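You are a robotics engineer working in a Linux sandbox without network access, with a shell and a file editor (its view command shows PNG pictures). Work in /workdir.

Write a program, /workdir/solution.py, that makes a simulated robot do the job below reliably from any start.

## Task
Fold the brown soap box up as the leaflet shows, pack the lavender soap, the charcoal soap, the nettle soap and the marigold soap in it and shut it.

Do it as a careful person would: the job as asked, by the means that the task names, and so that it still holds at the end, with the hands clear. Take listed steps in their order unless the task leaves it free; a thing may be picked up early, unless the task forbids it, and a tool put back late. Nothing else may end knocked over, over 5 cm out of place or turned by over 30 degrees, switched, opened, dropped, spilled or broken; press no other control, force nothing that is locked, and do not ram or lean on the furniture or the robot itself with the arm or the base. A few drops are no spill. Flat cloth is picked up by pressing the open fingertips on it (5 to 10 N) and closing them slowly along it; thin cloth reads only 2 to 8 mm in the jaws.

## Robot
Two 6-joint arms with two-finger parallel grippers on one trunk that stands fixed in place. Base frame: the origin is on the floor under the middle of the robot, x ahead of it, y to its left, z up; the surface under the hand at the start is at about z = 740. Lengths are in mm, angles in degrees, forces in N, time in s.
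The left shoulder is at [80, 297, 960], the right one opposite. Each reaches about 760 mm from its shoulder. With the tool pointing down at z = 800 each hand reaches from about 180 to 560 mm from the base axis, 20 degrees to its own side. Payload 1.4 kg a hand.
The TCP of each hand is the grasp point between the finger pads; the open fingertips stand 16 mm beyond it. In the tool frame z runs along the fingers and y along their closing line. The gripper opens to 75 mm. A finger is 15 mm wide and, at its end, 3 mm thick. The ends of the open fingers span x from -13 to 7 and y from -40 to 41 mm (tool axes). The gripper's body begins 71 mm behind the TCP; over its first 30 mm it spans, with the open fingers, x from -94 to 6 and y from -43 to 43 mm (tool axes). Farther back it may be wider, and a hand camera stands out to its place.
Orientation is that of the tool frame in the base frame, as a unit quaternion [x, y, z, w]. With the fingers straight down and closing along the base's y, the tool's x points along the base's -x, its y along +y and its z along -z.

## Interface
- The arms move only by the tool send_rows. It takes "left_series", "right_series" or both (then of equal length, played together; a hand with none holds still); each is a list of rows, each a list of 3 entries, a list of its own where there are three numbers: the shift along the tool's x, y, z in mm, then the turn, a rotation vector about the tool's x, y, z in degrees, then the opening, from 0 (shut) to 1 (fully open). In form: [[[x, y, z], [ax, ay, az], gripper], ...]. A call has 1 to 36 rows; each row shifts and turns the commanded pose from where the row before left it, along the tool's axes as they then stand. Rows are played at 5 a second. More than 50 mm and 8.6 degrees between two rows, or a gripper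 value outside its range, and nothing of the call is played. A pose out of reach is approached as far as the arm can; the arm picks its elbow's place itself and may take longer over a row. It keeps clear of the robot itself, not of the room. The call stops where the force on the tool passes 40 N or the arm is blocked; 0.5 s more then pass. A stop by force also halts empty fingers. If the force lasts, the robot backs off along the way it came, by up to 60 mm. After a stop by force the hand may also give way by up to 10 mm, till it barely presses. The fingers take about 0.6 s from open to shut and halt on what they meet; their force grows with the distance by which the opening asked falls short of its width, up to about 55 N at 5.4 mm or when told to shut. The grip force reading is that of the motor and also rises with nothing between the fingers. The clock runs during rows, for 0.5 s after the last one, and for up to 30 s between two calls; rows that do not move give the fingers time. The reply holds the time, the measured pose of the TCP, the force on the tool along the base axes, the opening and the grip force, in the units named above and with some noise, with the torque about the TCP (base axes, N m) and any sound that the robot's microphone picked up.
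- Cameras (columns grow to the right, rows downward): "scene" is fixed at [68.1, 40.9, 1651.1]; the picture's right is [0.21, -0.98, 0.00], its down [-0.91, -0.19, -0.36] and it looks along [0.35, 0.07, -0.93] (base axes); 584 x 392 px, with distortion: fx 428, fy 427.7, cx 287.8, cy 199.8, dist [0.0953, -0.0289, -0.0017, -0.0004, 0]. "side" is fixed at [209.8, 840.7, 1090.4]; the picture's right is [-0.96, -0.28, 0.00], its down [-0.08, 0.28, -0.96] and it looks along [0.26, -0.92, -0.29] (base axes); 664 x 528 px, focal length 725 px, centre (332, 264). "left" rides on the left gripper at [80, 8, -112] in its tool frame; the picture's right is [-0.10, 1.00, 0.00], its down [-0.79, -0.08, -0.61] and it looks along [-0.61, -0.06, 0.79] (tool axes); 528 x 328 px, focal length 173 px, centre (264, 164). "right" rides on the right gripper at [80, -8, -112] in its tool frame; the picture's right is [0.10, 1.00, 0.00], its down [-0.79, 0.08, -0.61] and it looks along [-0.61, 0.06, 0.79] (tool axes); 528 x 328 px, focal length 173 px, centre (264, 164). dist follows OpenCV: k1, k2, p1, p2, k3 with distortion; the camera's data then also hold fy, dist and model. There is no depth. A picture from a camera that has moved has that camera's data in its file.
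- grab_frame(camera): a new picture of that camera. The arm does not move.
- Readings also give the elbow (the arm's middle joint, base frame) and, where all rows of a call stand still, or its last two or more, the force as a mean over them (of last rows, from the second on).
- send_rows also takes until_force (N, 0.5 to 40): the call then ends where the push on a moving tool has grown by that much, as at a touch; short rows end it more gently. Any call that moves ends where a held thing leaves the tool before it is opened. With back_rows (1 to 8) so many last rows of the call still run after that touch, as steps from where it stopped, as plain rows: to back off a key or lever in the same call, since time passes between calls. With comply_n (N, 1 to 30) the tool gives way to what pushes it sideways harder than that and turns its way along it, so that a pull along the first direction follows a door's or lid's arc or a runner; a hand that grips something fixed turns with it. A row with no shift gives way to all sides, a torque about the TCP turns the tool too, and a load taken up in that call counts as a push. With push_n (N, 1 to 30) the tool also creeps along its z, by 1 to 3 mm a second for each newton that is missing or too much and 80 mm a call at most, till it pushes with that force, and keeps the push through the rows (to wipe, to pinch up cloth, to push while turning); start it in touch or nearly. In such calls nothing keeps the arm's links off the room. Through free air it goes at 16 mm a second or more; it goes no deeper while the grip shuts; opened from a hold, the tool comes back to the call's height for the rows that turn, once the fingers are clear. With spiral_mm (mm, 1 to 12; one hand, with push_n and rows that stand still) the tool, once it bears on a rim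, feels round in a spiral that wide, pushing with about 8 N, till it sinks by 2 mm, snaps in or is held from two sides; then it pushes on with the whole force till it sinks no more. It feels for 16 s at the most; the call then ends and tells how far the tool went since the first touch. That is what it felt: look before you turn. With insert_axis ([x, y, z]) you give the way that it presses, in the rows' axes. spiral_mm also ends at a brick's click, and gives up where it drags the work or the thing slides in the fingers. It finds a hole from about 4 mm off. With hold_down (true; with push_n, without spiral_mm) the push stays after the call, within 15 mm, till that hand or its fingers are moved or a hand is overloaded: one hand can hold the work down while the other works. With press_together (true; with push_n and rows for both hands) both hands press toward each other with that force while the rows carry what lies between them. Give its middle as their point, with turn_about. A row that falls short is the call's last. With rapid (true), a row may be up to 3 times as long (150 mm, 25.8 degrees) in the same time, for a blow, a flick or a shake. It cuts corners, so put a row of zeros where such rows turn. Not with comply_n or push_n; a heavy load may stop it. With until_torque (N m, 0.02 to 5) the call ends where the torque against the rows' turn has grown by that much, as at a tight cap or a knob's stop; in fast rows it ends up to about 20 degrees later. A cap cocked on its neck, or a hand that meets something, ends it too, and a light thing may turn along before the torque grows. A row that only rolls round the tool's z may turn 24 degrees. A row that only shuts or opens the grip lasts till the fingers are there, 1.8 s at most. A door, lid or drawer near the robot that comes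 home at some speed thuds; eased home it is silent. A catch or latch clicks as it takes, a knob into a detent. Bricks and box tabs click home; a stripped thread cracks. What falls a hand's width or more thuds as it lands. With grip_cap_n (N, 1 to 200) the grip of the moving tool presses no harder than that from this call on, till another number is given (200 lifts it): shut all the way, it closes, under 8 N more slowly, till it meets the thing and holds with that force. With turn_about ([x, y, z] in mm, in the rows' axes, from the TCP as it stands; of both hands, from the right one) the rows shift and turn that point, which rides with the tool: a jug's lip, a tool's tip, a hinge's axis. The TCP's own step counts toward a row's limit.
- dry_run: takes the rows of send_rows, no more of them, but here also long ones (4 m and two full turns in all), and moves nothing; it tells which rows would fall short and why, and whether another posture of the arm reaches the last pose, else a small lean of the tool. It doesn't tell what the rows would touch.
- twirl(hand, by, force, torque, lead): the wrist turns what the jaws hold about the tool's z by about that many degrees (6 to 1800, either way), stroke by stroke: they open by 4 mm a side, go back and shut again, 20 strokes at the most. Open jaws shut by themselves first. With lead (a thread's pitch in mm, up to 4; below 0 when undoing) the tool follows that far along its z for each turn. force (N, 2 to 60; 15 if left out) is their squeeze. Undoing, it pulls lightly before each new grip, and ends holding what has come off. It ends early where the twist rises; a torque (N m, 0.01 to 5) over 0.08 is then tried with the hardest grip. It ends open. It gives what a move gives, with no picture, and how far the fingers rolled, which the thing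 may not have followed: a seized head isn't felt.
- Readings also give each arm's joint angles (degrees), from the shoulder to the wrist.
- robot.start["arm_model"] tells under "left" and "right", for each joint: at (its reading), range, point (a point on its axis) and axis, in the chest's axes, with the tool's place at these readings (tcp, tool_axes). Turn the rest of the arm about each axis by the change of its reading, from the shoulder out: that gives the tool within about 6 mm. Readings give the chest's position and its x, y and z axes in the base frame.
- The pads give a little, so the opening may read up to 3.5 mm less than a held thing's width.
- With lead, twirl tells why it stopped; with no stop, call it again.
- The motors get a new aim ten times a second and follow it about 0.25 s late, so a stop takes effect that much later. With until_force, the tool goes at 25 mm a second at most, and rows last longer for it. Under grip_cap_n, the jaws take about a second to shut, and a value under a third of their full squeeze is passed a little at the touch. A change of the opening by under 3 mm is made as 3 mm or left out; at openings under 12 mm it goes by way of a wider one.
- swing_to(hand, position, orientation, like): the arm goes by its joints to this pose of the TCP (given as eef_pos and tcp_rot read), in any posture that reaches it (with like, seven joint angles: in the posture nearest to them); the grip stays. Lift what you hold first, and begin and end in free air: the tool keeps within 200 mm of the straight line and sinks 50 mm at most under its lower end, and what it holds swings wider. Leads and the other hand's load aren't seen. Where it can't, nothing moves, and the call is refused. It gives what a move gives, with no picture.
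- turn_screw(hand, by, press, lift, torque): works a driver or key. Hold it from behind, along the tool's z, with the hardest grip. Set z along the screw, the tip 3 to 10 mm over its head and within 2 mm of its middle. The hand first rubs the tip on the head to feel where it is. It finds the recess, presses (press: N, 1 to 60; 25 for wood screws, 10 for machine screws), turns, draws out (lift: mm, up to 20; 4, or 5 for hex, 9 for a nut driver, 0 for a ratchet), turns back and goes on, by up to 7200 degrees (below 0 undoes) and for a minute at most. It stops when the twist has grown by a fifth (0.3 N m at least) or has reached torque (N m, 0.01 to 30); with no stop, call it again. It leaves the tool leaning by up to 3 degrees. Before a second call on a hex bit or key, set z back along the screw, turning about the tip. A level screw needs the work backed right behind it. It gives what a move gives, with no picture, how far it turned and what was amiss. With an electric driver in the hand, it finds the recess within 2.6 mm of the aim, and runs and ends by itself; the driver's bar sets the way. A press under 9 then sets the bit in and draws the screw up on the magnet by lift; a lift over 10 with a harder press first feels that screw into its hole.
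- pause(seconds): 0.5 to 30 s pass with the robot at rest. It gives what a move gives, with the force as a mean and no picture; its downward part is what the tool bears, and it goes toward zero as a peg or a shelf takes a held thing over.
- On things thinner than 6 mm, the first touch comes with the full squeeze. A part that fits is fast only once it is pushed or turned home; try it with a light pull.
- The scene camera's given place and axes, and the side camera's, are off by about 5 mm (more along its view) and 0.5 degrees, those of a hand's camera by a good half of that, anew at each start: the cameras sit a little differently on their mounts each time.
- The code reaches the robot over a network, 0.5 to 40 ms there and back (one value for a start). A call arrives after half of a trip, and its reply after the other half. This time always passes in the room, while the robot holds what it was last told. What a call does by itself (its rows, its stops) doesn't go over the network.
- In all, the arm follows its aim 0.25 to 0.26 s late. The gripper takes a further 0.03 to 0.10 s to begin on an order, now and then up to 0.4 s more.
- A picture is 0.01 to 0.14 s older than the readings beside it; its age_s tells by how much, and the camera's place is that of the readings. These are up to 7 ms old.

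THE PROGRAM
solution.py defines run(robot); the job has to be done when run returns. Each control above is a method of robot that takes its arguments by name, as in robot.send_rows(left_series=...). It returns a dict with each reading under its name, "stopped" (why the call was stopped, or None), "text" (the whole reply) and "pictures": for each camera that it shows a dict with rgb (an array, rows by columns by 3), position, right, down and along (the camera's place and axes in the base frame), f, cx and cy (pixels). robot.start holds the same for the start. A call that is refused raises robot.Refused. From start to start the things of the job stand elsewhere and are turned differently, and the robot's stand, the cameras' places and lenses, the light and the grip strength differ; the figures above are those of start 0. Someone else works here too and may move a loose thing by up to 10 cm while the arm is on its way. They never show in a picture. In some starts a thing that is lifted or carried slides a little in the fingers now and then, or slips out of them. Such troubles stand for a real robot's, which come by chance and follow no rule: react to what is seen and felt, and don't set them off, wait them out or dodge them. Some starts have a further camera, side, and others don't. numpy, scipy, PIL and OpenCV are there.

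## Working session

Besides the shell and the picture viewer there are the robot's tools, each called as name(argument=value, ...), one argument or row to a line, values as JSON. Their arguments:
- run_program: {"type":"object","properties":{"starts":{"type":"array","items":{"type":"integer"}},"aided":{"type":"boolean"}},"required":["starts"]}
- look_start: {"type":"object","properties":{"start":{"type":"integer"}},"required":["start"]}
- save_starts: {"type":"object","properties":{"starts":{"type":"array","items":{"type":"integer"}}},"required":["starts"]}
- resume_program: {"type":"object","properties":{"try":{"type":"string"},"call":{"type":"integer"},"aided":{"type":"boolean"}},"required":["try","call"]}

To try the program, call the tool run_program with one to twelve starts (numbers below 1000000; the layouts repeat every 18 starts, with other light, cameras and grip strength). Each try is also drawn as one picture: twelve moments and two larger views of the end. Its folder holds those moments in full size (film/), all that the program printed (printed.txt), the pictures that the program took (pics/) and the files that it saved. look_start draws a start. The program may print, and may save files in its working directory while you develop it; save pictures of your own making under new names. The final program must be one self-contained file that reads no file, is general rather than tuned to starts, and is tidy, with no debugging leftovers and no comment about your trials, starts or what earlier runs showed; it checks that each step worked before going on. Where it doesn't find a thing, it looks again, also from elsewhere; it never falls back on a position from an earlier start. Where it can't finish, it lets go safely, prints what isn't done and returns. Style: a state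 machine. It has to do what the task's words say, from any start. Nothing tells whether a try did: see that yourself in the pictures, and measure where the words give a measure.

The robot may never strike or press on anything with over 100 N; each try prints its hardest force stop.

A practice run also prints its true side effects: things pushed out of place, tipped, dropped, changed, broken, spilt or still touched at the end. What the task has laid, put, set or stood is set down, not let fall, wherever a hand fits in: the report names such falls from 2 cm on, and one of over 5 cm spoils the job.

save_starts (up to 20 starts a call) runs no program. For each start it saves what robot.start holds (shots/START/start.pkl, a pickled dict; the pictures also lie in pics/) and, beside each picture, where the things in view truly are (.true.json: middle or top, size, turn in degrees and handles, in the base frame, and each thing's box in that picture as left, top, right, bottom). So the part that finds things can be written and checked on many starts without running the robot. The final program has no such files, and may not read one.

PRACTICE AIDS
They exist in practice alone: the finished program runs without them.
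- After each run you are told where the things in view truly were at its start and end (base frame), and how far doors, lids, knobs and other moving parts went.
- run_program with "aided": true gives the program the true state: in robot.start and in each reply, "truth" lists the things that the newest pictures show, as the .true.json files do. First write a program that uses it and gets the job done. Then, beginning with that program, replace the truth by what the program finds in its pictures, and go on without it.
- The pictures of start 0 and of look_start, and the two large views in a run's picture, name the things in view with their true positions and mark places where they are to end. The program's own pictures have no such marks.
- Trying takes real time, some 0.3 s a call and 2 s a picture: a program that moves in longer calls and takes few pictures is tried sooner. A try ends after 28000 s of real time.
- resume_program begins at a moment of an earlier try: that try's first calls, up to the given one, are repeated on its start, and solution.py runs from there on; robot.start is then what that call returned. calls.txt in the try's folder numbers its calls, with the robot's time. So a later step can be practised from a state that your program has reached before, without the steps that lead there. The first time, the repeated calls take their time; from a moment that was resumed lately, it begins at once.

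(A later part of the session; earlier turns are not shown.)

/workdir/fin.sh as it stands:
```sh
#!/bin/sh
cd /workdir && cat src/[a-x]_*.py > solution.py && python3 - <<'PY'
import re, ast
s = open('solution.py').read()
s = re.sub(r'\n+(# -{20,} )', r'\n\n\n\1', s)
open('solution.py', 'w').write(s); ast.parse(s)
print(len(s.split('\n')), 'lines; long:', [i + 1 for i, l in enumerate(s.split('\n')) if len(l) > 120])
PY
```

resume_program(
  try="100_start113",
  call=354,
  aided=true,
)

```text
start 113: the program ran to its end; ended at 628 s after 70 calls; force stops 0; side effects: none; picture: runs/104_start113/film.png
truly, at the start (base frame, mm): brown soap box middle [433.0, -65.0, 741.0], turned -79.0 degrees; lavender soap middle [446.0, 182.0, 752.0], turned -111.0 degrees; brown soap box inside top [434.0, -65.0, 743.0], turned -79.0 degrees; charcoal soap middle [672.0, 162.0, 752.0], turned 88.0 degrees; nettle soap middle [460.0, -405.0, 752.0], turned 157.0 degrees; marigold soap middle [561.0, -290.0, 752.0], turned -128.0 degrees; brown soap box left front ear middle [318.0, 25.0, 741.0], turned to 0.0 degrees (shut 90.0, open 0.0); brown soap box inner wall middle [296.0, -92.0, 741.0], turned to 0.0 degrees (shut 90.0, open 0.0); brown soap box wall top middle [318.0, -88.0, 741.0], turned to 0.0 degrees (shut 90.0, open 0.0); brown soap box front wall middle [341.0, -84.0, 741.0], turned to -0.0 degrees (shut 90.0, open 0.0); brown soap box left side middle [411.0, 44.0, 741.0], turned to 0.0 degrees (shut 90.0, open 0.0); brown soap box left back ear middle [502.0, 61.0, 741.0], turned to 0.0 degrees (shut 90.0, open 0.0); brown soap box right front ear middle [361.0, -193.0, 741.0], turned to 0.0 degrees (shut 90.0, open 0.0); brown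 soap box back wall middle [525.0, -47.0, 741.0], turned to -0.0 degrees (shut 90.0, open 0.0); brown soap box right side middle [454.0, -174.0, 741.0], turned to 0.0 degrees (shut 90.0, open 0.0); brown soap box left lid wing middle [594.0, 70.0, 741.0], turned to 0.0 degrees (shut 90.0, open 0.0)
truly, at the end (base frame, mm): brown soap box middle [442.0, -9.0, 741.0], turned -86.0 degrees; lavender soap middle [446.0, 182.0, 752.0], turned -111.0 degrees; brown soap box inside top [444.0, -8.0, 743.0], turned -86.0 degrees; charcoal soap middle [672.0, 162.0, 752.0], turned 88.0 degrees; nettle soap middle [460.0, -405.0, 752.0], turned 157.0 degrees; marigold soap middle [561.0, -290.0, 752.0], turned -128.0 degrees; gift crate middle [458.0, 350.0, 756.0], turned -90.0 degrees; brown soap box right front ear middle [377.0, -82.0, 761.0], turned to 89.5 degrees (shut 90.0, open 0.0); brown soap box right side middle [449.0, -100.0, 761.0], turned to 88.6 degrees (shut 90.0, open 0.0); brown soap box left front ear middle [366.0, 53.0, 761.0], turned to 89.5 degrees (shut 90.0, open 0.0); brown soap box left side middle [435.0, 83.0, 761.0], turned to 89.9 degrees (shut 90.0, open 0.0); brown soap box wall top middle [371.0, -14.0, 781.0], turned to 82.8 degrees (shut 90.0, open 0.0); brown soap box front wall middle [368.0, -14.0, 761.0], turned to 89.3 degrees (shut 90.0, open 0.0); brown soap box inner wall middle [375.0, -14.0, 762.0], turned to 96.1 degrees (shut 90.0, open 0.0); brown soap box left back ear middle [506.0, 66.0, 761.0], turned to 93.6 degrees (shut 90.0, open 0.0); brown soap box right back ear middle [516.0, -73.0, 761.0], turned to 94.1 degrees (shut 90.0, open 0.0)
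truly, parts that move: brown soap box left front ear turns from 90 (shut) to 0 (open) degrees: 0 at the start, 0 to 104.2 on the way, 89.5 at the end; brown soap box inner wall turns from 90 (shut) to 0 (open) degrees: 0 at the start, 0 to 119.2 on the way, 96.1 at the end; brown soap box wall top turns from 90 (shut) to 0 (open) degrees: 0 at the start, 0 to 97.4 on the way, 82.8 at the end; brown soap box front wall turns from 90 (shut) to 0 (open) degrees: -0 at the start, -0 to 91.3 on the way, 89.3 at the end; brown soap box left side turns from 90 (shut) to 0 (open) degrees: 0 at the start, 0 to 90 on the way, 89.9 at the end; brown soap box left back ear turns from 90 (shut) to 0 (open) degrees: 0 at the start, 0 to 93.7 on the way, 93.6 at the end; brown soap box right front ear turns from 90 (shut) to 0 (open) degrees: 0 at the start, 0 to 115.6 on the way, 89.5 at the end; brown soap box back wall turns from 90 (shut) to 0 (open) degrees: -0 at the start, -0 to 32 on the way, 30.9 at the end
```

```bash
cd /workdir; cat runs/104_start113/verb.txt | cut -c1-170
```

```text
resume ('100_start113', 354) 4.37
 > roll_front 354
  l 356 15,37,75  tip 11,37,75 rot 0,0,0 F -9,4,2 w0.0 [BW=32 FW=36 IW=1 LBE=94 LFE=81 LS=85 RBE=94 RFE=82 RS=80 WT=50 box=444,-3,741/3/0]
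  l 358 15,37,3 -3,0,-16 tip 9,40,1 rot 1,0,0 F 4,0,16 w0.0 [box=443,-3,741/3/0]
  r 360 -119,-42,115  tip -120,-43,116 rot 0,0,0 F -4,-6,-1 w43.9 [box=443,-3,741/2/0]
  r 362 -119,-42,60  tip -120,-42,62 rot 1,0,0 F -1,-1,1 w43.9 []
  r 364 -119,-42,60  tip -120,-43,59 rot 0,0,0 F 0,-1,3 w43.9 []
  r 366 -98,-42,63 2,0,0 tip -94,-41,65 rot 0,-1,0 F -4,-2,2 w43.9 [FW=45 IW=2 WT=60]
  r 368 -76,-42,68 3,0,0 tip -73,-41,69 rot 0,0,0 F -8,-5,1 w43.9 [FW=61 LFE=84 LS=83 WT=63]
  r 370 -56,-42,63 3,0,-2 tip -58,-42,62 rot 0,1,0 F -4,-1,1 w43.9 [FW=69 IW=4 LFE=86 RFE=84 WT=75]
  r 372 -44,-42,54 3,0,-3 tip -46,-42,54 rot 0,0,0 F -4,0,4 w43.9 [FW=80 IW=6 LFE=92 LS=84 RFE=100 RS=81 WT=79]
  r 374 -40,-42,45 2,0,-5 tip -38,-42,46 rot 0,0,0 F -2,1,5 w43.9 [FW=91 IW=8 LFE=104 LS=87 RFE=116 RS=86]
  r 376 -38,-42,39 1,0,-9 tip -40,-42,39 rot 0,0,0 F -1,1,8 w44.2 [FW=90 IW=10 LFE=90 LS=90 RFE=114 RS=92 WT=89 box=443,-3,741/3/0]
  r 378 -39,-42,35 1,0,-9 tip -40,-41,38 rot 0,-1,0 F -2,-1,8 w41.1 []
  r 380 -40,-42,34 1,0,-12 tip -40,-42,38 rot 0,-1,0 F -4,-1,13 w41.1 [RFE=113]
  r 382 -40,-42,34 1,0,-15 tip -41,-43,37 rot 0,-1,0 F -5,-1,15 w41.3 [IW=11]
  r 384 -28,-42,38 1,0,-3 tip -29,-42,43 rot 0,0,0 F -2,0,4 w53.3 [FW=91 IW=7 LS=89 RFE=102 RS=88 WT=85]
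  r 386 -32,-42,33 1,0,-12 tip -36,-43,23 rot 0,1,0 F -2,0,6 w48.4 [FW=89 IW=25 LS=90 RFE=94 RS=92 WT=97]
  r 388 -39,-42,19 1,0,-12 tip -37,-45,5 rot 0,-1,0 F -1,-1,3 w42.6 [FW=88 IW=30 LFE=89 RFE=89 RS=91 box=442,-3,741/2/0]
  r 390 -81,-42,26 0,0,-5 tip -78,-53,16 rot -4,-2,0 F -11,-5,3 w24.7 [BW=31 FW=91 IW=112 LFE=92 RFE=91 RS=86 WT=52 box=444,-8,744/5/2]
  r 392 -74,-42,24 0,0,-2 tip -70,-52,18 rot -3,-2,0 F -2,-2,0 w13.8 [IW=116 LFE=90 RFE=90 RS=87 WT=64 box=445,-8,744/6/2]
  r 394 -71,-42,23 0,0,-2 tip -70,-48,13 rot -1,-1,2 F 2,1,-3 w8.6 [IW=119 WT=60 box=443,-7,742/5/1]
  r 397 -71,-42,20 3,0,-21 tip -69,-51,10 rot -2,-1,1 F -3,0,15 w9.1 [IW=118 WT=62 box=443,-7,741/5/0]
  l 399 -70,64,58  tip -74,66,55 rot 1,0,0 F 7,-3,-2 w0.0 [IW=116 RS=88 WT=63]
  l 401 -70,64,58  tip -72,64,58 rot 0,0,0 F 0,0,-2 w0.0 [WT=64]
  l 403 -70,64,58  tip -68,62,61 rot 0,0,0 F 6,-1,-3 w0.0 []
  l 405 -70,64,58  tip -69,64,59 rot 0,0,0 F 6,-1,-2 w0.0 [IW=115]
  l 407 -70,64,44 0,0,-4 tip -71,68,45 rot 1,0,0 F -2,2,8 w0.0 [IW=114 WT=66]
  l 409 -70,64,42 1,0,-12 tip -70,69,42 rot 2,0,1 F -2,2,16 w0.0 [IW=107 WT=73]
   ! 410 ['heard: click, click']
  l 411 -70,64,42 1,0,-17 tip -70,70,41 rot 2,0,1 F 0,2,20 w0.0 [IW=101 WT=80]
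  l 413 -70,64,42 2,0,-18 tip -71,70,41 rot 1,0,1 F -2,2,20 w0.0 []
  r 415 -84,-42,80  tip -85,-46,78 rot 0,0,0 F 4,4,-2 w29.6 [IW=96 RS=89 WT=83 box=442,-8,741/4/0]
  r 417 -85,-77,130  tip -86,-76,130 rot 0,0,0 F 2,2,0 w29.6 [FW=89 box=442,-9,741/4/0]
  l 418 -69,99,130  tip -72,100,125 rot 1,1,0 F 1,-2,-2 w0.0 []
   T 443,-10,4 F=89 T=83 I=96 B=31 LS=90 LFE=90 LBE=94 RS=89 RFE=90 RBE=94  
END 424 t 628.1 real 101.43 clicks 2
```

```bash
cd /workdir; ./fin.sh; rm -rf old/src_105; cp -r src old/src_105; python3 -m pyflakes solution.py 2>&1 | head; python3 -c "import solution"; tail -20 solution.py
```

```text
2323 lines; long: []
python3.13: No module named pyflakes
                rig.inspect()
            return
        except (Trouble, ValueError, rig.robot.Refused) as trouble:
            print("Trouble while letting go:", trouble)


def run(robot):
    """Every state, and every recovery, ends with the hands empty and clear of the box."""
    rig, state, visits = Rig(robot), surveying, dict.fromkeys(STATES, 0)
    while state:
        visits[state] += 1
        if visits[state] > PATIENCE:
            print("Not done:", ", ".join(title(later) for later in STATES[STATES.index(state):]))
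            return
        try:
            state = state(rig)
        except (Trouble, ValueError, robot.Refused) as trouble:
            print("Trouble in %s: %s" % (title(state), str(trouble).split(" (the")[0]))
            recover(rig)
    print("The box is folded, packed and shut.")
```

run_program(
  starts=[120,121,122,123,124,125,126,127,128,129,130,131],
)

```text
start 120: the program ran to its end; ended at 1274 s after 837 calls; force stops 0; side effects: none; picture: runs/105_start120/film.png
truly, at the start (base frame, mm): brown soap box middle [403.0, 58.0, 741.0], turned -128.0 degrees; lavender soap middle [346.0, 275.0, 752.0], turned -130.0 degrees; brown soap box inside top [404.0, 57.0, 743.0], turned -128.0 degrees; charcoal soap middle [451.0, 238.0, 752.0], turned 179.0 degrees; nettle soap middle [301.0, -172.0, 752.0], turned -5.0 degrees; marigold soap middle [476.0, -278.0, 752.0], turned -13.0 degrees; brown soap box left front ear middle [397.0, 204.0, 741.0], turned to 0.0 degrees (shut 90.0, open 0.0); brown soap box inner wall middle [293.0, 144.0, 741.0], turned to 0.0 degrees (shut 90.0, open 0.0); brown soap box wall top middle [311.0, 130.0, 741.0], turned to 0.0 degrees (shut 90.0, open 0.0); brown soap box right side middle [334.0, -29.0, 741.0], turned to 0.0 degrees (shut 90.0, open 0.0); brown soap box front wall middle [329.0, 116.0, 741.0], turned to -0.0 degrees (shut 90.0, open 0.0); brown soap box right front ear middle [260.0, 30.0, 741.0], turned to 0.0 degrees (shut 90.0, open 0.0); brown soap box right back ear middle [407.0, -86.0, 741.0], turned to 0.0 degrees (shut 90.0, open 0.0); brown soap box left side middle [472.0, 146.0, 741.0], turned to 0.0 degrees (shut 90.0, open 0.0); gift crate middle [408.0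, 450.0, 756.0], turned -90.0 degrees; brown soap box back wall middle [476.0, 0.0, 741.0], turned to -0.0 degrees (shut 90.0, open 0.0)
truly, at the end (base frame, mm): brown soap box middle [345.0, 21.0, 741.0], turned -89.0 degrees; lavender soap middle [379.0, 65.0, 755.0], turned 91.0 degrees; brown soap box inside top [347.0, 21.0, 743.0], turned -89.0 degrees; charcoal soap middle [321.0, 61.0, 755.0], turned 93.0 degrees; nettle soap middle [383.0, -21.0, 755.0], turned 91.0 degrees; marigold soap middle [325.0, -17.0, 755.0], turned 91.0 degrees; gift crate middle [408.0, 450.0, 756.0], turned -90.0 degrees; brown soap box left side middle [344.0, 112.0, 761.0], turned to 89.8 degrees (shut 90.0, open 0.0); brown soap box left lid wing middle [349.0, 109.0, 764.0], turned to 87.1 degrees (shut 90.0, open 0.0); brown soap box left front ear middle [274.0, 87.0, 761.0], turned to 89.5 degrees (shut 90.0, open 0.0); brown soap box right side middle [347.0, -71.0, 761.0], turned to 89.9 degrees (shut 90.0, open 0.0); brown soap box left back ear middle [416.0, 91.0, 761.0], turned to 89.3 degrees (shut 90.0, open 0.0); brown soap box right lid wing middle [351.0, -67.0, 764.0], turned to 87.2 degrees (shut 90.0, open 0.0); brown soap box right front ear middle [275.0, -47.0, 761.0], turned to 89.5 degrees (shut 90.0, open 0.0); brown soap box wall top middle [274.0, 20.0, 781.0], turned to 86.2 degrees (shut 90.0, open 0.0); brown soap box lid middle [352.0, 21.0, 778.0], turned to 94.2 degrees (shut 90.0, open 0.0)
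truly, parts that move: brown soap box left front ear turns from 90 (shut) to 0 (open) degrees: 0 at the start, -45.1 to 161.8 on the way, 89.5 at the end; brown soap box inner wall turns from 90 (shut) to 0 (open) degrees: 0 at the start, -2.2 to 120 on the way, 92.8 at the end; brown soap box wall top turns from 90 (shut) to 0 (open) degrees: 0 at the start, 0 to 98.3 on the way, 86.2 at the end; brown soap box right side turns from 90 (shut) to 0 (open) degrees: 0 at the start, -0.1 to 159.6 on the way, 89.9 at the end; brown soap box front wall turns from 90 (shut) to 0 (open) degrees: -0 at the start, -0 to 91.2 on the way, 89.2 at the end; brown soap box right front ear turns from 90 (shut) to 0 (open) degrees: 0 at the start, -72.3 to 160.8 on the way, 89.5 at the end; brown soap box right back ear turns from 90 (shut) to 0 (open) degrees: 0 at the start, -72.2 to 172 on the way, 89.3 at the end; brown soap box left side turns from 90 (shut) to 0 (open) degrees: 0 at the start, -0.1 to 151.8 on the way, 89.8 at the end
The box is folded, packed and shut.

start 121: the program ran to its end; ended at 1097 s after 730 calls; force stops 0; side effects: none; picture: runs/105_start121/film.png
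truly, at the start (base frame, mm): brown soap box middle [420.0, 43.0, 741.0], turned -100.0 degrees; lavender soap middle [357.0, 259.0, 752.0], turned -73.0 degrees; brown soap box inside top [422.0, 42.0, 743.0], turned -100.0 degrees; charcoal soap middle [474.0, 243.0, 752.0], turned 45.0 degrees; nettle soap middle [628.0, -188.0, 752.0], turned 109.0 degrees; marigold soap middle [489.0, -209.0, 752.0], turned -65.0 degrees; brown soap box left front ear middle [346.0, 168.0, 741.0], turned to 0.0 degrees (shut 90.0, open 0.0); brown soap box left side middle [439.0, 152.0, 741.0], turned to 0.0 degrees (shut 90.0, open 0.0); brown soap box front wall middle [328.0, 59.0, 741.0], turned to -0.0 degrees (shut 90.0, open 0.0); brown soap box wall top middle [305.0, 63.0, 741.0], turned to -0.0 degrees (shut 90.0, open 0.0); brown soap box inner wall middle [283.0, 67.0, 741.0], turned to -0.0 degrees (shut 90.0, open 0.0); brown soap box right front ear middle [307.0, -50.0, 741.0], turned to 0.0 degrees (shut 90.0, open 0.0); brown soap box left back ear middle [531.0, 136.0, 741.0], turned to 0.0 degrees (shut 90.0, open 0.0); brown soap box right side middle [401.0, -67.0, 741.0], turned to 0.0 degrees (shut 90.0, open 0.0); brown soap box back wall middle [512.0, 27.0, 741.0], turned to -0.0 degrees (shut 90.0, open 0.0); brown soap box right back ear middle [493.0, -83.0, 741.0], turned to 0.0 degrees (shut 90.0, open 0.0)
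truly, at the end (base frame, mm): brown soap box middle [351.0, 38.0, 741.0], turned -89.0 degrees; lavender soap middle [385.0, 82.0, 755.0], turned -89.0 degrees; brown soap box inside top [352.0, 38.0, 743.0], turned -89.0 degrees; charcoal soap middle [325.0, 82.0, 755.0], turned -90.0 degrees; nettle soap middle [387.0, -6.0, 755.0], turned -90.0 degrees; marigold soap middle [327.0, -7.0, 755.0], turned 90.0 degrees; gift crate middle [458.0, 450.0, 756.0], turned -90.0 degrees; brown soap box left side middle [350.0, 129.0, 761.0], turned to 89.9 degrees (shut 90.0, open 0.0); brown soap box left lid wing middle [355.0, 125.0, 765.0], turned to 87.1 degrees (shut 90.0, open 0.0); brown soap box left front ear middle [279.0, 104.0, 761.0], turned to 89.5 degrees (shut 90.0, open 0.0); brown soap box left back ear middle [421.0, 107.0, 761.0], turned to 89.3 degrees (shut 90.0, open 0.0); brown soap box right side middle [352.0, -54.0, 761.0], turned to 89.9 degrees (shut 90.0, open 0.0); brown soap box right lid wing middle [356.0, -50.0, 765.0], turned to 87.2 degrees (shut 90.0, open 0.0); brown soap box wall top middle [280.0, 37.0, 781.0], turned to 87.0 degrees (shut 90.0, open 0.0); brown soap box right front ear middle [280.0, -30.0, 761.0], turned to 89.5 degrees (shut 90.0, open 0.0); brown soap box lid middle [358.0, 38.0, 780.0], turned to 94.0 degrees (shut 90.0, open 0.0)
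truly, parts that move: brown soap box left front ear turns from 90 (shut) to 0 (open) degrees: 0 at the start, -29.6 to 161 on the way, 89.5 at the end; brown soap box left side turns from 90 (shut) to 0 (open) degrees: 0 at the start, 0 to 147.4 on the way, 89.9 at the end; brown soap box front wall turns from 90 (shut) to 0 (open) degrees: -0 at the start, -0 to 91.4 on the way, 89.2 at the end; brown soap box wall top turns from 90 (shut) to 0 (open) degrees: -0 at the start, -0 to 98.1 on the way, 87 at the end; brown soap box inner wall turns from 90 (shut) to 0 (open) degrees: -0 at the start, -1.5 to 120.5 on the way, 91.9 at the end; brown soap box right front ear turns from 90 (shut) to 0 (open) degrees: 0 at the start, -76.7 to 160.7 on the way, 89.5 at the end; brown soap box left back ear turns from 90 (shut) to 0 (open) degrees: 0 at the start, -29.6 to 172.1 on the way, 89.3 at the end; brown soap box right side turns from 90 (shut) to 0 (open) degrees: 0 at the start, 0 to 160.6 on the way, 89.9 at the end
Trouble in packing: the nettle soap is not in the fingers
Trouble in packing: stopped in row 7 (right hand): the held thing left the tool; the commanded pose is now the measured one
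The box is folded, packed and shut.

start 122: the program ran to its end; ended at 1104 s after 729 calls; force stops 0; side effects: none; picture: runs/105_start122/film.png
truly, at the start (base frame, mm): brown soap box middle [372.0, -44.0, 741.0], turned -82.0 degrees; lavender soap middle [393.0, 221.0, 752.0], turned -177.0 degrees; brown soap box inside top [374.0, -44.0, 743.0], turned -82.0 degrees; charcoal soap middle [570.0, 206.0, 752.0], turned -120.0 degrees; nettle soap middle [306.0, -292.0, 752.0], turned 117.0 degrees; marigold soap middle [553.0, -248.0, 752.0], turned -21.0 degrees; brown soap box left side middle [357.0, 66.0, 741.0], turned to 0.0 degrees (shut 90.0, open 0.0); brown soap box left front ear middle [263.0, 53.0, 741.0], turned to 0.0 degrees (shut 90.0, open 0.0); brown soap box left back ear middle [449.0, 79.0, 741.0], turned to 0.0 degrees (shut 90.0, open 0.0); brown soap box right front ear middle [293.0, -166.0, 741.0], turned to 0.0 degrees (shut 90.0, open 0.0); brown soap box front wall middle [279.0, -56.0, 741.0], turned to -0.0 degrees (shut 90.0, open 0.0); brown soap box wall top middle [256.0, -60.0, 741.0], turned to -0.0 degrees (shut 90.0, open 0.0); brown soap box right side middle [387.0, -154.0, 741.0], turned to 0.0 degrees (shut 90.0, open 0.0); brown soap box inner wall middle [234.0, -63.0, 741.0], turned to -0.0 degrees (shut 90.0, open 0.0); brown soap box back wall middle [465.0, -31.0, 741.0], turned to -0.0 degrees (shut 90.0, open 0.0); brown soap box left lid wing middle [541.0, 82.0, 741.0], turned to 0.0 degrees (shut 90.0, open 0.0)
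truly, at the end (base frame, mm): brown soap box middle [354.0, -18.0, 741.0], turned -91.0 degrees; lavender soap middle [390.0, 23.0, 755.0], turned 89.0 degrees; brown soap box inside top [355.0, -18.0, 743.0], turned -91.0 degrees; charcoal soap middle [331.0, 26.0, 755.0], turned -90.0 degrees; nettle soap middle [387.0, -63.0, 755.0], turned -92.0 degrees; marigold soap middle [327.0, -62.0, 755.0], turned 89.0 degrees; gift crate middle [408.0, 400.0, 756.0], turned -90.0 degrees; brown soap box right side middle [352.0, -110.0, 761.0], turned to 89.3 degrees (shut 90.0, open 0.0); brown soap box right lid wing middle [356.0, -106.0, 766.0], turned to 87.0 degrees (shut 90.0, open 0.0); brown soap box right front ear middle [282.0, -84.0, 761.0], turned to 89.5 degrees (shut 90.0, open 0.0); brown soap box left side middle [355.0, 74.0, 761.0], turned to 88.9 degrees (shut 90.0, open 0.0); brown soap box left lid wing middle [359.0, 70.0, 766.0], turned to 86.9 degrees (shut 90.0, open 0.0); brown soap box right back ear middle [423.0, -88.0, 761.0], turned to 89.3 degrees (shut 90.0, open 0.0); brown soap box left front ear middle [284.0, 51.0, 761.0], turned to 89.5 degrees (shut 90.0, open 0.0); brown soap box wall top middle [283.0, -17.0, 781.0], turned to 85.9 degrees (shut 90.0, open 0.0); brown soap box lid middle [360.0, -18.0, 780.0], turned to 91.9 degrees (shut 90.0, open 0.0)
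truly, parts that move: brown soap box left side turns from 90 (shut) to 0 (open) degrees: 0 at the start, 0 to 148.7 on the way, 88.9 at the end; brown soap box left front ear turns from 90 (shut) to 0 (open) degrees: 0 at the start, -34.2 to 161.6 on the way, 89.5 at the end; brown soap box left back ear turns from 90 (shut) to 0 (open) degrees: 0 at the start, -34.2 to 172 on the way, 89.8 at the end; brown soap box right front ear turns from 90 (shut) to 0 (open) degrees: 0 at the start, -35 to 161.5 on the way, 89.5 at the end; brown soap box front wall turns from 90 (shut) to 0 (open) degrees: -0 at the start, -0 to 91.7 on the way, 89.2 at the end; brown soap box wall top turns from 90 (shut) to 0 (open) degrees: -0 at the start, -0 to 93.9 on the way, 85.9 at the end; brown soap box right side turns from 90 (shut) to 0 (open) degrees: 0 at the start, 0 to 149 on the way, 89.3 at the end; brown soap box inner wall turns from 90 (shut) to 0 (open) degrees: -0 at the start, -1.2 to 120.3 on the way, 93 at the end
Trouble in packing: the charcoal soap is not in the fingers
The box is folded, packed and shut.

start 123: the program ran to its end; ended at 1079 s after 683 calls; force stops 0; side effects: none; picture: runs/105_start123/film.png
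truly, at the start (base frame, mm): brown soap box middle [414.0, -55.0, 741.0], turned -92.0 degrees; lavender soap middle [320.0, 169.0, 752.0], turned -5.0 degrees; brown soap box inside top [415.0, -55.0, 743.0], turned -92.0 degrees; charcoal soap middle [465.0, 249.0, 752.0], turned -178.0 degrees; nettle soap middle [301.0, -337.0, 752.0], turned 161.0 degrees; marigold soap middle [539.0, -235.0, 752.0], turned -103.0 degrees; brown soap box left front ear middle [323.0, 59.0, 741.0], turned to 0.0 degrees (shut 90.0, open 0.0); brown soap box right side middle [410.0, -166.0, 741.0], turned to 0.0 degrees (shut 90.0, open 0.0); brown soap box right front ear middle [315.0, -163.0, 741.0], turned to 0.0 degrees (shut 90.0, open 0.0); brown soap box left side middle [418.0, 56.0, 741.0], turned to 0.0 degrees (shut 90.0, open 0.0); brown soap box right back ear middle [503.0, -169.0, 741.0], turned to 0.0 degrees (shut 90.0, open 0.0); brown soap box wall top middle [297.0, -51.0, 741.0], turned to 0.0 degrees (shut 90.0, open 0.0); brown soap box front wall middle [320.0, -52.0, 741.0], turned to -0.0 degrees (shut 90.0, open 0.0); brown soap box inner wall middle [275.0, -50.0, 741.0], turned to 0.0 degrees (shut 90.0, open 0.0); brown soap box left back ear middle [510.0, 53.0, 741.0], turned to 0.0 degrees (shut 90.0, open 0.0); brown soap box back wall middle [507.0, -58.0, 741.0], turned to -0.0 degrees (shut 90.0, open 0.0)
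truly, at the end (base frame, mm): brown soap box middle [404.0, -17.0, 741.0], turned -88.0 degrees; lavender soap middle [320.0, 169.0, 752.0], turned -5.0 degrees; brown soap box inside top [406.0, -17.0, 743.0], turned -88.0 degrees; charcoal soap middle [465.0, 249.0, 752.0], turned -178.0 degrees; nettle soap middle [301.0, -337.0, 752.0], turned 161.0 degrees; marigold soap middle [539.0, -235.0, 752.0], turned -103.0 degrees; gift crate middle [408.0, 400.0, 756.0], turned -90.0 degrees; brown soap box right front ear middle [332.0, -88.0, 763.0], turned to 81.5 degrees (shut 90.0, open 0.0); brown soap box right side middle [407.0, -110.0, 761.0], turned to 85.4 degrees (shut 90.0, open 0.0); brown soap box left side middle [402.0, 76.0, 761.0], turned to 85.8 degrees (shut 90.0, open 0.0); brown soap box left front ear middle [328.0, 50.0, 763.0], turned to 82.4 degrees (shut 90.0, open 0.0); brown soap box right back ear middle [479.0, -86.0, 763.0], turned to 83.5 degrees (shut 90.0, open 0.0); brown soap box inner wall middle [265.0, -21.0, 743.0], turned to 0.8 degrees (shut 90.0, open 0.0); brown soap box wall top middle [288.0, -20.0, 742.0], turned to 1.1 degrees (shut 90.0, open 0.0); brown soap box front wall middle [310.0, -20.0, 742.0], turned to 1.0 degrees (shut 90.0, open 0.0); brown soap box left back ear middle [473.0, 55.0, 762.0], turned to 90.3 degrees (shut 90.0, open 0.0)
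truly, parts that move: brown soap box left front ear turns from 90 (shut) to 0 (open) degrees: 0 at the start, -40.2 to 160.4 on the way, 82.4 at the end; brown soap box right side turns from 90 (shut) to 0 (open) degrees: 0 at the start, 0 to 151.9 on the way, 85.4 at the end; brown soap box right front ear turns from 90 (shut) to 0 (open) degrees: 0 at the start, -45.4 to 160.5 on the way, 81.5 at the end; brown soap box left side turns from 90 (shut) to 0 (open) degrees: 0 at the start, 0 to 150.4 on the way, 85.8 at the end; brown soap box right back ear turns from 90 (shut) to 0 (open) degrees: 0 at the start, -45.4 to 172.1 on the way, 83.5 at the end; brown soap box wall top turns from 90 (shut) to 0 (open) degrees: 0 at the start, -0.1 to 5.2 on the way, 1.1 at the end; brown soap box front wall turns from 90 (shut) to 0 (open) degrees: -0 at the start, -0 to 6.3 on the way, 1 at the end; brown soap box inner wall turns from 90 (shut) to 0 (open) degrees: 0 at the start, 0 to 4.4 on the way, 0.8 at the end
Trouble in raising front: a pose is out of reach
Trouble in raising front: a pose is out of reach
Trouble in raising front: a pose is out of reach
Trouble in raising front: a pose is out of reach
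Trouble in raising front: a pose is out of reach
Trouble in raising front: a pose is out of reach
Trouble in raising front: a pose is out of reach
Trouble in raising front: a pose is out of reach
Trouble in raising front: a pose is out of reach
Trouble in raising front: a pose is out of reach
Trouble in raising front: a pose is out of reach
Trouble in raising front: a pose is out of reach
Trouble in raising front: a pose is out of reach
Trouble in raising front: a pose is out of reach
Trouble in raising front: a pose is out of reach
Trouble in raising front: a pose is out of reach
Not done: raising front, rolling front, seating front, packing, folding flap, folding wings, lowering lid, tucking

start 124: the program ran to its end; ended at 1228 s after 867 calls; force stops 0; side effects: none; picture: runs/105_start124/film.png
truly, at the start (base frame, mm): brown soap box middle [312.0, -43.0, 741.0], turned -79.0 degrees; lavender soap middle [292.0, 192.0, 752.0], turned -60.0 degrees; brown soap box inside top [313.0, -43.0, 743.0], turned -79.0 degrees; charcoal soap middle [437.0, 135.0, 752.0], turned -161.0 degrees; nettle soap middle [385.0, -369.0, 752.0], turned 152.0 degrees; marigold soap middle [403.0, -275.0, 752.0], turned 67.0 degrees; brown soap box left side middle [291.0, 66.0, 741.0], turned to 0.0 degrees (shut 90.0, open 0.0); brown soap box left back ear middle [382.0, 83.0, 741.0], turned to 0.0 degrees (shut 90.0, open 0.0); brown soap box left front ear middle [197.0, 48.0, 741.0], turned to 0.0 degrees (shut 90.0, open 0.0); brown soap box back wall middle [404.0, -25.0, 741.0], turned to -0.0 degrees (shut 90.0, open 0.0); brown soap box left lid wing middle [474.0, 91.0, 741.0], turned to 0.0 degrees (shut 90.0, open 0.0); brown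 soap box front wall middle [219.0, -61.0, 741.0], turned to -0.0 degrees (shut 90.0, open 0.0); brown soap box right side middle [332.0, -152.0, 741.0], turned to 0.0 degrees (shut 90.0, open 0.0); brown soap box right front ear middle [239.0, -170.0, 741.0], turned to 0.0 degrees (shut 90.0, open 0.0); brown soap box lid middle [491.0, -9.0, 741.0], turned to 0.0 degrees (shut 90.0, open 0.0); brown soap box wall top middle [197.0, -65.0, 741.0], turned to 0.0 degrees (shut 90.0, open 0.0)
truly, at the end (base frame, mm): brown soap box middle [345.0, 2.0, 741.0], turned -86.0 degrees; lavender soap middle [376.0, 48.0, 755.0], turned -86.0 degrees; brown soap box inside top [346.0, 2.0, 743.0], turned -86.0 degrees; charcoal soap middle [316.0, 40.0, 755.0], turned 94.0 degrees; nettle soap middle [382.0, -40.0, 755.0], turned -86.0 degrees; marigold soap middle [324.0, -42.0, 755.0], turned 92.0 degrees; gift crate middle [308.0, 350.0, 756.0], turned -90.0 degrees; brown soap box left side middle [339.0, 93.0, 761.0], turned to 89.9 degrees (shut 90.0, open 0.0); brown soap box left lid wing middle [344.0, 90.0, 766.0], turned to 87.2 degrees (shut 90.0, open 0.0); brown soap box right side middle [351.0, -89.0, 761.0], turned to 89.9 degrees (shut 90.0, open 0.0); brown soap box right lid wing middle [355.0, -85.0, 766.0], turned to 87.1 degrees (shut 90.0, open 0.0); brown soap box right front ear middle [278.0, -70.0, 761.0], turned to 89.5 degrees (shut 90.0, open 0.0); brown soap box left front ear middle [270.0, 65.0, 761.0], turned to 89.5 degrees (shut 90.0, open 0.0); brown soap box left back ear middle [411.0, 76.0, 761.0], turned to 89.3 degrees (shut 90.0, open 0.0); brown soap box right back ear middle [420.0, -63.0, 761.0], turned to 89.3 degrees (shut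 90.0, open 0.0); brown soap box wall top middle [274.0, -2.0, 781.0], turned to 88.1 degrees (shut 90.0, open 0.0)
truly, parts that move: brown soap box left side turns from 90 (shut) to 0 (open) degrees: 0 at the start, 0 to 159.4 on the way, 89.9 at the end; brown soap box left back ear turns from 90 (shut) to 0 (open) degrees: 0 at the start, -70.2 to 172.1 on the way, 89.3 at the end; brown soap box left front ear turns from 90 (shut) to 0 (open) degrees: 0 at the start, -70.2 to 160.9 on the way, 89.5 at the end; brown soap box back wall turns from 90 (shut) to 0 (open) degrees: -0 at the start, -0.6 to 86.5 on the way, 86.5 at the end; brown soap box left lid wing turns from 90 (shut) to 0 (open) degrees: 0 at the start, -0.3 to 111.7 on the way, 87.2 at the end; brown soap box front wall turns from 90 (shut) to 0 (open) degrees: -0 at the start, -11.1 to 91.4 on the way, 89.2 at the end; brown soap box right side turns from 90 (shut) to 0 (open) degrees: 0 at the start, 0 to 151.5 on the way, 89.9 at the end; brown soap box right front ear turns from 90 (shut) to 0 (open) degrees: 0 at the start, -44 to 163.5 on the way, 89.5 at the end
Trouble in packing: stopped in row 6 (right hand): the held thing left the tool; the commanded pose is now the measured one
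Trouble in packing: the marigold soap is not in the fingers
The box is folded, packed and shut.

start 125: the program ran to its end; ended at 1022 s after 671 calls; force stops 0; side effects: none; picture: runs/105_start125/film.png
truly, at the start (base frame, mm): brown soap box middle [475.0, -24.0, 741.0], turned -86.0 degrees; lavender soap middle [366.0, 172.0, 752.0], turned 121.0 degrees; brown soap box inside top [477.0, -24.0, 743.0], turned -86.0 degrees; charcoal soap middle [589.0, 178.0, 752.0], turned 157.0 degrees; nettle soap middle [520.0, -225.0, 752.0], turned 0.0 degrees; marigold soap middle [517.0, -344.0, 752.0], turned 93.0 degrees; brown soap box left front ear middle [373.0, 80.0, 741.0], turned to 0.0 degrees (shut 90.0, open 0.0); brown soap box left side middle [467.0, 87.0, 741.0], turned to 0.0 degrees (shut 90.0, open 0.0); brown soap box right front ear middle [389.0, -141.0, 741.0], turned to 0.0 degrees (shut 90.0, open 0.0); brown soap box inner wall middle [337.0, -34.0, 741.0], turned to 0.0 degrees (shut 90.0, open 0.0); brown soap box wall top middle [359.0, -32.0, 741.0], turned to 0.0 degrees (shut 90.0, open 0.0); brown soap box front wall middle [382.0, -31.0, 741.0], turned to -0.0 degrees (shut 90.0, open 0.0); brown soap box left back ear middle [560.0, 93.0, 741.0], turned to 0.0 degrees (shut 90.0, open 0.0); brown soap box right side middle [483.0, -135.0, 741.0], turned to 0.0 degrees (shut 90.0, open 0.0); gift crate middle [458.0, 400.0, 756.0], turned -90.0 degrees; brown soap box back wall middle [569.0, -17.0, 741.0], turned to -0.0 degrees (shut 90.0, open 0.0)
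truly, at the end (base frame, mm): brown soap box middle [355.0, -26.0, 741.0], turned -88.0 degrees; lavender soap middle [389.0, 18.0, 755.0], turned 92.0 degrees; brown soap box inside top [356.0, -26.0, 743.0], turned -88.0 degrees; charcoal soap middle [328.0, 13.0, 755.0], turned 92.0 degrees; nettle soap middle [391.0, -72.0, 755.0], turned 92.0 degrees; marigold soap middle [332.0, -71.0, 755.0], turned -88.0 degrees; gift crate middle [458.0, 400.0, 756.0], turned -90.0 degrees; brown soap box right side middle [357.0, -117.0, 761.0], turned to 89.9 degrees (shut 90.0, open 0.0); brown soap box right lid wing middle [361.0, -113.0, 767.0], turned to 87.2 degrees (shut 90.0, open 0.0); brown soap box right front ear middle [286.0, -95.0, 761.0], turned to 89.5 degrees (shut 90.0, open 0.0); brown soap box left side middle [352.0, 66.0, 761.0], turned to 89.9 degrees (shut 90.0, open 0.0); brown soap box left lid wing middle [356.0, 62.0, 767.0], turned to 87.1 degrees (shut 90.0, open 0.0); brown soap box right back ear middle [427.0, -93.0, 761.0], turned to 89.3 degrees (shut 90.0, open 0.0); brown soap box left front ear middle [282.0, 39.0, 761.0], turned to 89.5 degrees (shut 90.0, open 0.0); brown soap box wall top middle [283.0, -28.0, 781.0], turned to 86.9 degrees (shut 90.0, open 0.0); brown soap box lid flap middle [292.0, -28.0, 766.0], turned to 87.1 degrees (shut 90.0, open 0.0)
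truly, parts that move: brown soap box left front ear turns from 90 (shut) to 0 (open) degrees: 0 at the start, -78.1 to 158.1 on the way, 89.5 at the end; brown soap box left side turns from 90 (shut) to 0 (open) degrees: 0 at the start, 0 to 160.7 on the way, 89.9 at the end; brown soap box right front ear turns from 90 (shut) to 0 (open) degrees: 0 at the start, -75 to 159.2 on the way, 89.5 at the end; brown soap box inner wall turns from 90 (shut) to 0 (open) degrees: 0 at the start, -1.4 to 119.9 on the way, 92 at the end; brown soap box wall top turns from 90 (shut) to 0 (open) degrees: 0 at the start, 0 to 98.6 on the way, 86.9 at the end; brown soap box front wall turns from 90 (shut) to 0 (open) degrees: -0 at the start, -0 to 91.2 on the way, 89.2 at the end; brown soap box left back ear turns from 90 (shut) to 0 (open) degrees: 0 at the start, -78 to 172.1 on the way, 89.3 at the end; brown soap box right side turns from 90 (shut) to 0 (open) degrees: 0 at the start, 0 to 160.3 on the way, 89.9 at the end
The box is folded, packed and shut.

start 126: the program ran to its end; ended at 1070 s after 711 calls; force stops 0; side effects: none; picture: runs/105_start126/film.png
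truly, at the start (base frame, mm): brown soap box middle [325.0, 96.0, 741.0], turned -82.0 degrees; lavender soap middle [343.0, 277.0, 752.0], turned 17.0 degrees; brown soap box inside top [326.0, 96.0, 743.0], turned -82.0 degrees; charcoal soap middle [445.0, 305.0, 752.0], turned -85.0 degrees; nettle soap middle [276.0, -133.0, 752.0], turned -134.0 degrees; marigold soap middle [426.0, -130.0, 752.0], turned 116.0 degrees; brown soap box left side middle [308.0, 206.0, 741.0], turned to 0.0 degrees (shut 90.0, open 0.0); brown soap box left back ear middle [400.0, 219.0, 741.0], turned to 0.0 degrees (shut 90.0, open 0.0); brown soap box right front ear middle [247.0, -28.0, 741.0], turned to 0.0 degrees (shut 90.0, open 0.0); brown soap box right side middle [341.0, -14.0, 741.0], turned to 0.0 degrees (shut 90.0, open 0.0); brown soap box left front ear middle [215.0, 192.0, 741.0], turned to 0.0 degrees (shut 90.0, open 0.0); brown soap box back wall middle [418.0, 110.0, 741.0], turned to -0.0 degrees (shut 90.0, open 0.0); brown soap box front wall middle [232.0, 82.0, 741.0], turned to -0.0 degrees (shut 90.0, open 0.0); brown soap box wall top middle [209.0, 79.0, 741.0], turned to 0.0 degrees (shut 90.0, open 0.0); brown soap box left lid wing middle [493.0, 223.0, 741.0], turned to 0.0 degrees (shut 90.0, open 0.0); brown soap box inner wall middle [187.0, 75.0, 741.0], turned to 0.0 degrees (shut 90.0, open 0.0)
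truly, at the end (base frame, mm): brown soap box middle [352.0, 60.0, 741.0], turned -92.0 degrees; lavender soap middle [390.0, 102.0, 755.0], turned -92.0 degrees; brown soap box inside top [353.0, 60.0, 743.0], turned -92.0 degrees; charcoal soap middle [329.0, 104.0, 755.0], turned -92.0 degrees; nettle soap middle [387.0, 17.0, 755.0], turned -92.0 degrees; marigold soap middle [326.0, 18.0, 755.0], turned -91.0 degrees; gift crate middle [308.0, 500.0, 756.0], turned -90.0 degrees; brown soap box left side middle [355.0, 152.0, 761.0], turned to 89.3 degrees (shut 90.0, open 0.0); brown soap box left lid wing middle [358.0, 147.0, 764.0], turned to 87.0 degrees (shut 90.0, open 0.0); brown soap box left front ear middle [283.0, 130.0, 761.0], turned to 89.5 degrees (shut 90.0, open 0.0); brown soap box left back ear middle [425.0, 127.0, 761.0], turned to 89.4 degrees (shut 90.0, open 0.0); brown soap box wall top middle [281.0, 62.0, 781.0], turned to 86.5 degrees (shut 90.0, open 0.0); brown soap box lid flap middle [289.0, 62.0, 762.0], turned to 87.1 degrees (shut 90.0, open 0.0); brown soap box inner wall middle [285.0, 62.0, 762.0], turned to 92.4 degrees (shut 90.0, open 0.0); brown soap box lid middle [358.0, 60.0, 779.0], turned to 92.7 degrees (shut 90.0, open 0.0); brown soap box front wall middle [277.0, 62.0, 761.0], turned to 89.2 degrees (shut 90.0, open 0.0)
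truly, parts that move: brown soap box left side turns from 90 (shut) to 0 (open) degrees: 0 at the start, 0 to 154.5 on the way, 89.3 at the end; brown soap box left back ear turns from 90 (shut) to 0 (open) degrees: 0 at the start, -53.6 to 172 on the way, 89.4 at the end; brown soap box right front ear turns from 90 (shut) to 0 (open) degrees: 0 at the start, -50.8 to 160.4 on the way, 89.5 at the end; brown soap box right side turns from 90 (shut) to 0 (open) degrees: 0 at the start, 0 to 153.5 on the way, 89.1 at the end; brown soap box left front ear turns from 90 (shut) to 0 (open) degrees: 0 at the start, -53.7 to 158.5 on the way, 89.5 at the end; brown soap box back wall turns from 90 (shut) to 0 (open) degrees: -0 at the start, -0.4 to 89.5 on the way, 88.5 at the end; brown soap box front wall turns from 90 (shut) to 0 (open) degrees: -0 at the start, -0 to 91.2 on the way, 89.2 at the end; brown soap box wall top turns from 90 (shut) to 0 (open) degrees: 0 at the start, 0 to 100.8 on the way, 86.5 at the end
Trouble in raising front: a pose is out of reach
Trouble in raising front: a pose is out of reach
The box is folded, packed and shut.

start 127: the program ran to its end; ended at 1215 s after 801 calls; force stops 1, the hardest at 40 N; side effects: none; picture: runs/105_start127/film.png
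truly, at the start (base frame, mm): brown soap box middle [368.0, 81.0, 741.0], turned -100.0 degrees; lavender soap middle [448.0, 278.0, 752.0], turned -114.0 degrees; brown soap box inside top [370.0, 80.0, 743.0], turned -100.0 degrees; charcoal soap middle [551.0, 319.0, 752.0], turned -154.0 degrees; nettle soap middle [460.0, -135.0, 752.0], turned -81.0 degrees; marigold soap middle [356.0, -223.0, 752.0], turned 64.0 degrees; brown soap box left front ear middle [293.0, 206.0, 741.0], turned to 0.0 degrees (shut 90.0, open 0.0); brown soap box right side middle [350.0, -29.0, 741.0], turned to 0.0 degrees (shut 90.0, open 0.0); brown soap box left side middle [387.0, 190.0, 741.0], turned to 0.0 degrees (shut 90.0, open 0.0); brown soap box right front ear middle [256.0, -13.0, 741.0], turned to 0.0 degrees (shut 90.0, open 0.0); brown soap box right back ear middle [442.0, -44.0, 741.0], turned to 0.0 degrees (shut 90.0, open 0.0); brown soap box front wall middle [276.0, 96.0, 741.0], turned to -0.0 degrees (shut 90.0, open 0.0); brown soap box wall top middle [253.0, 100.0, 741.0], turned to -0.0 degrees (shut 90.0, open 0.0); brown soap box inner wall middle [231.0, 104.0, 741.0], turned to -0.0 degrees (shut 90.0, open 0.0); brown soap box left back ear middle [479.0, 175.0, 741.0], turned to 0.0 degrees (shut 90.0, open 0.0); brown soap box back wall middle [461.0, 65.0, 741.0], turned to -0.0 degrees (shut 90.0, open 0.0)
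truly, at the end (base frame, mm): brown soap box middle [343.0, -4.0, 741.0], turned -87.0 degrees; lavender soap middle [377.0, 40.0, 755.0], turned 93.0 degrees; brown soap box inside top [345.0, -4.0, 743.0], turned -87.0 degrees; charcoal soap middle [314.0, 35.0, 755.0], turned 92.0 degrees; nettle soap middle [381.0, -41.0, 755.0], turned 94.0 degrees; marigold soap middle [317.0, -49.0, 755.0], turned 93.0 degrees; gift crate middle [408.0, 500.0, 756.0], turned -90.0 degrees; brown soap box right side middle [347.0, -95.0, 761.0], turned to 89.4 degrees (shut 90.0, open 0.0); brown soap box left side middle [339.0, 88.0, 761.0], turned to 90.0 degrees (shut 90.0, open 0.0); brown soap box right lid wing middle [352.0, -91.0, 764.0], turned to 87.1 degrees (shut 90.0, open 0.0); brown soap box left lid wing middle [344.0, 84.0, 764.0], turned to 87.2 degrees (shut 90.0, open 0.0); brown soap box right front ear middle [275.0, -74.0, 761.0], turned to 89.5 degrees (shut 90.0, open 0.0); brown soap box left front ear middle [269.0, 60.0, 761.0], turned to 89.5 degrees (shut 90.0, open 0.0); brown soap box left back ear middle [411.0, 69.0, 761.0], turned to 89.3 degrees (shut 90.0, open 0.0); brown soap box right back ear middle [417.0, -70.0, 761.0], turned to 89.3 degrees (shut 90.0, open 0.0); brown soap box wall top middle [272.0, -7.0, 781.0], turned to 87.4 degrees (shut 90.0, open 0.0)
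truly, parts that move: brown soap box left front ear turns from 90 (shut) to 0 (open) degrees: 0 at the start, -39.7 to 161.6 on the way, 89.5 at the end; brown soap box right side turns from 90 (shut) to 0 (open) degrees: 0 at the start, 0 to 154 on the way, 89.4 at the end; brown soap box left side turns from 90 (shut) to 0 (open) degrees: 0 at the start, 0 to 150.2 on the way, 90 at the end; brown soap box right front ear turns from 90 (shut) to 0 (open) degrees: 0 at the start, -52.3 to 159.4 on the way, 89.5 at the end; brown soap box right back ear turns from 90 (shut) to 0 (open) degrees: 0 at the start, -52.3 to 172.1 on the way, 89.3 at the end; brown soap box front wall turns from 90 (shut) to 0 (open) degrees: -0 at the start, -0 to 91.5 on the way, 89.2 at the end; brown soap box wall top turns from 90 (shut) to 0 (open) degrees: -0 at the start, -0 to 97.2 on the way, 87.4 at the end; brown soap box inner wall turns from 90 (shut) to 0 (open) degrees: -0 at the start, -1.6 to 116.1 on the way, 91.6 at the end
Trouble in raising sides: stopped in row 4 (right hand): the force on the tool passed its limit at 40 N
Trouble in packing: the nettle soap is not in the fingers
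The box is folded, packed and shut.

start 128: the program ran to its end; ended at 788 s after 582 calls; force stops 0; side effects: none; picture: runs/105_start128/film.png
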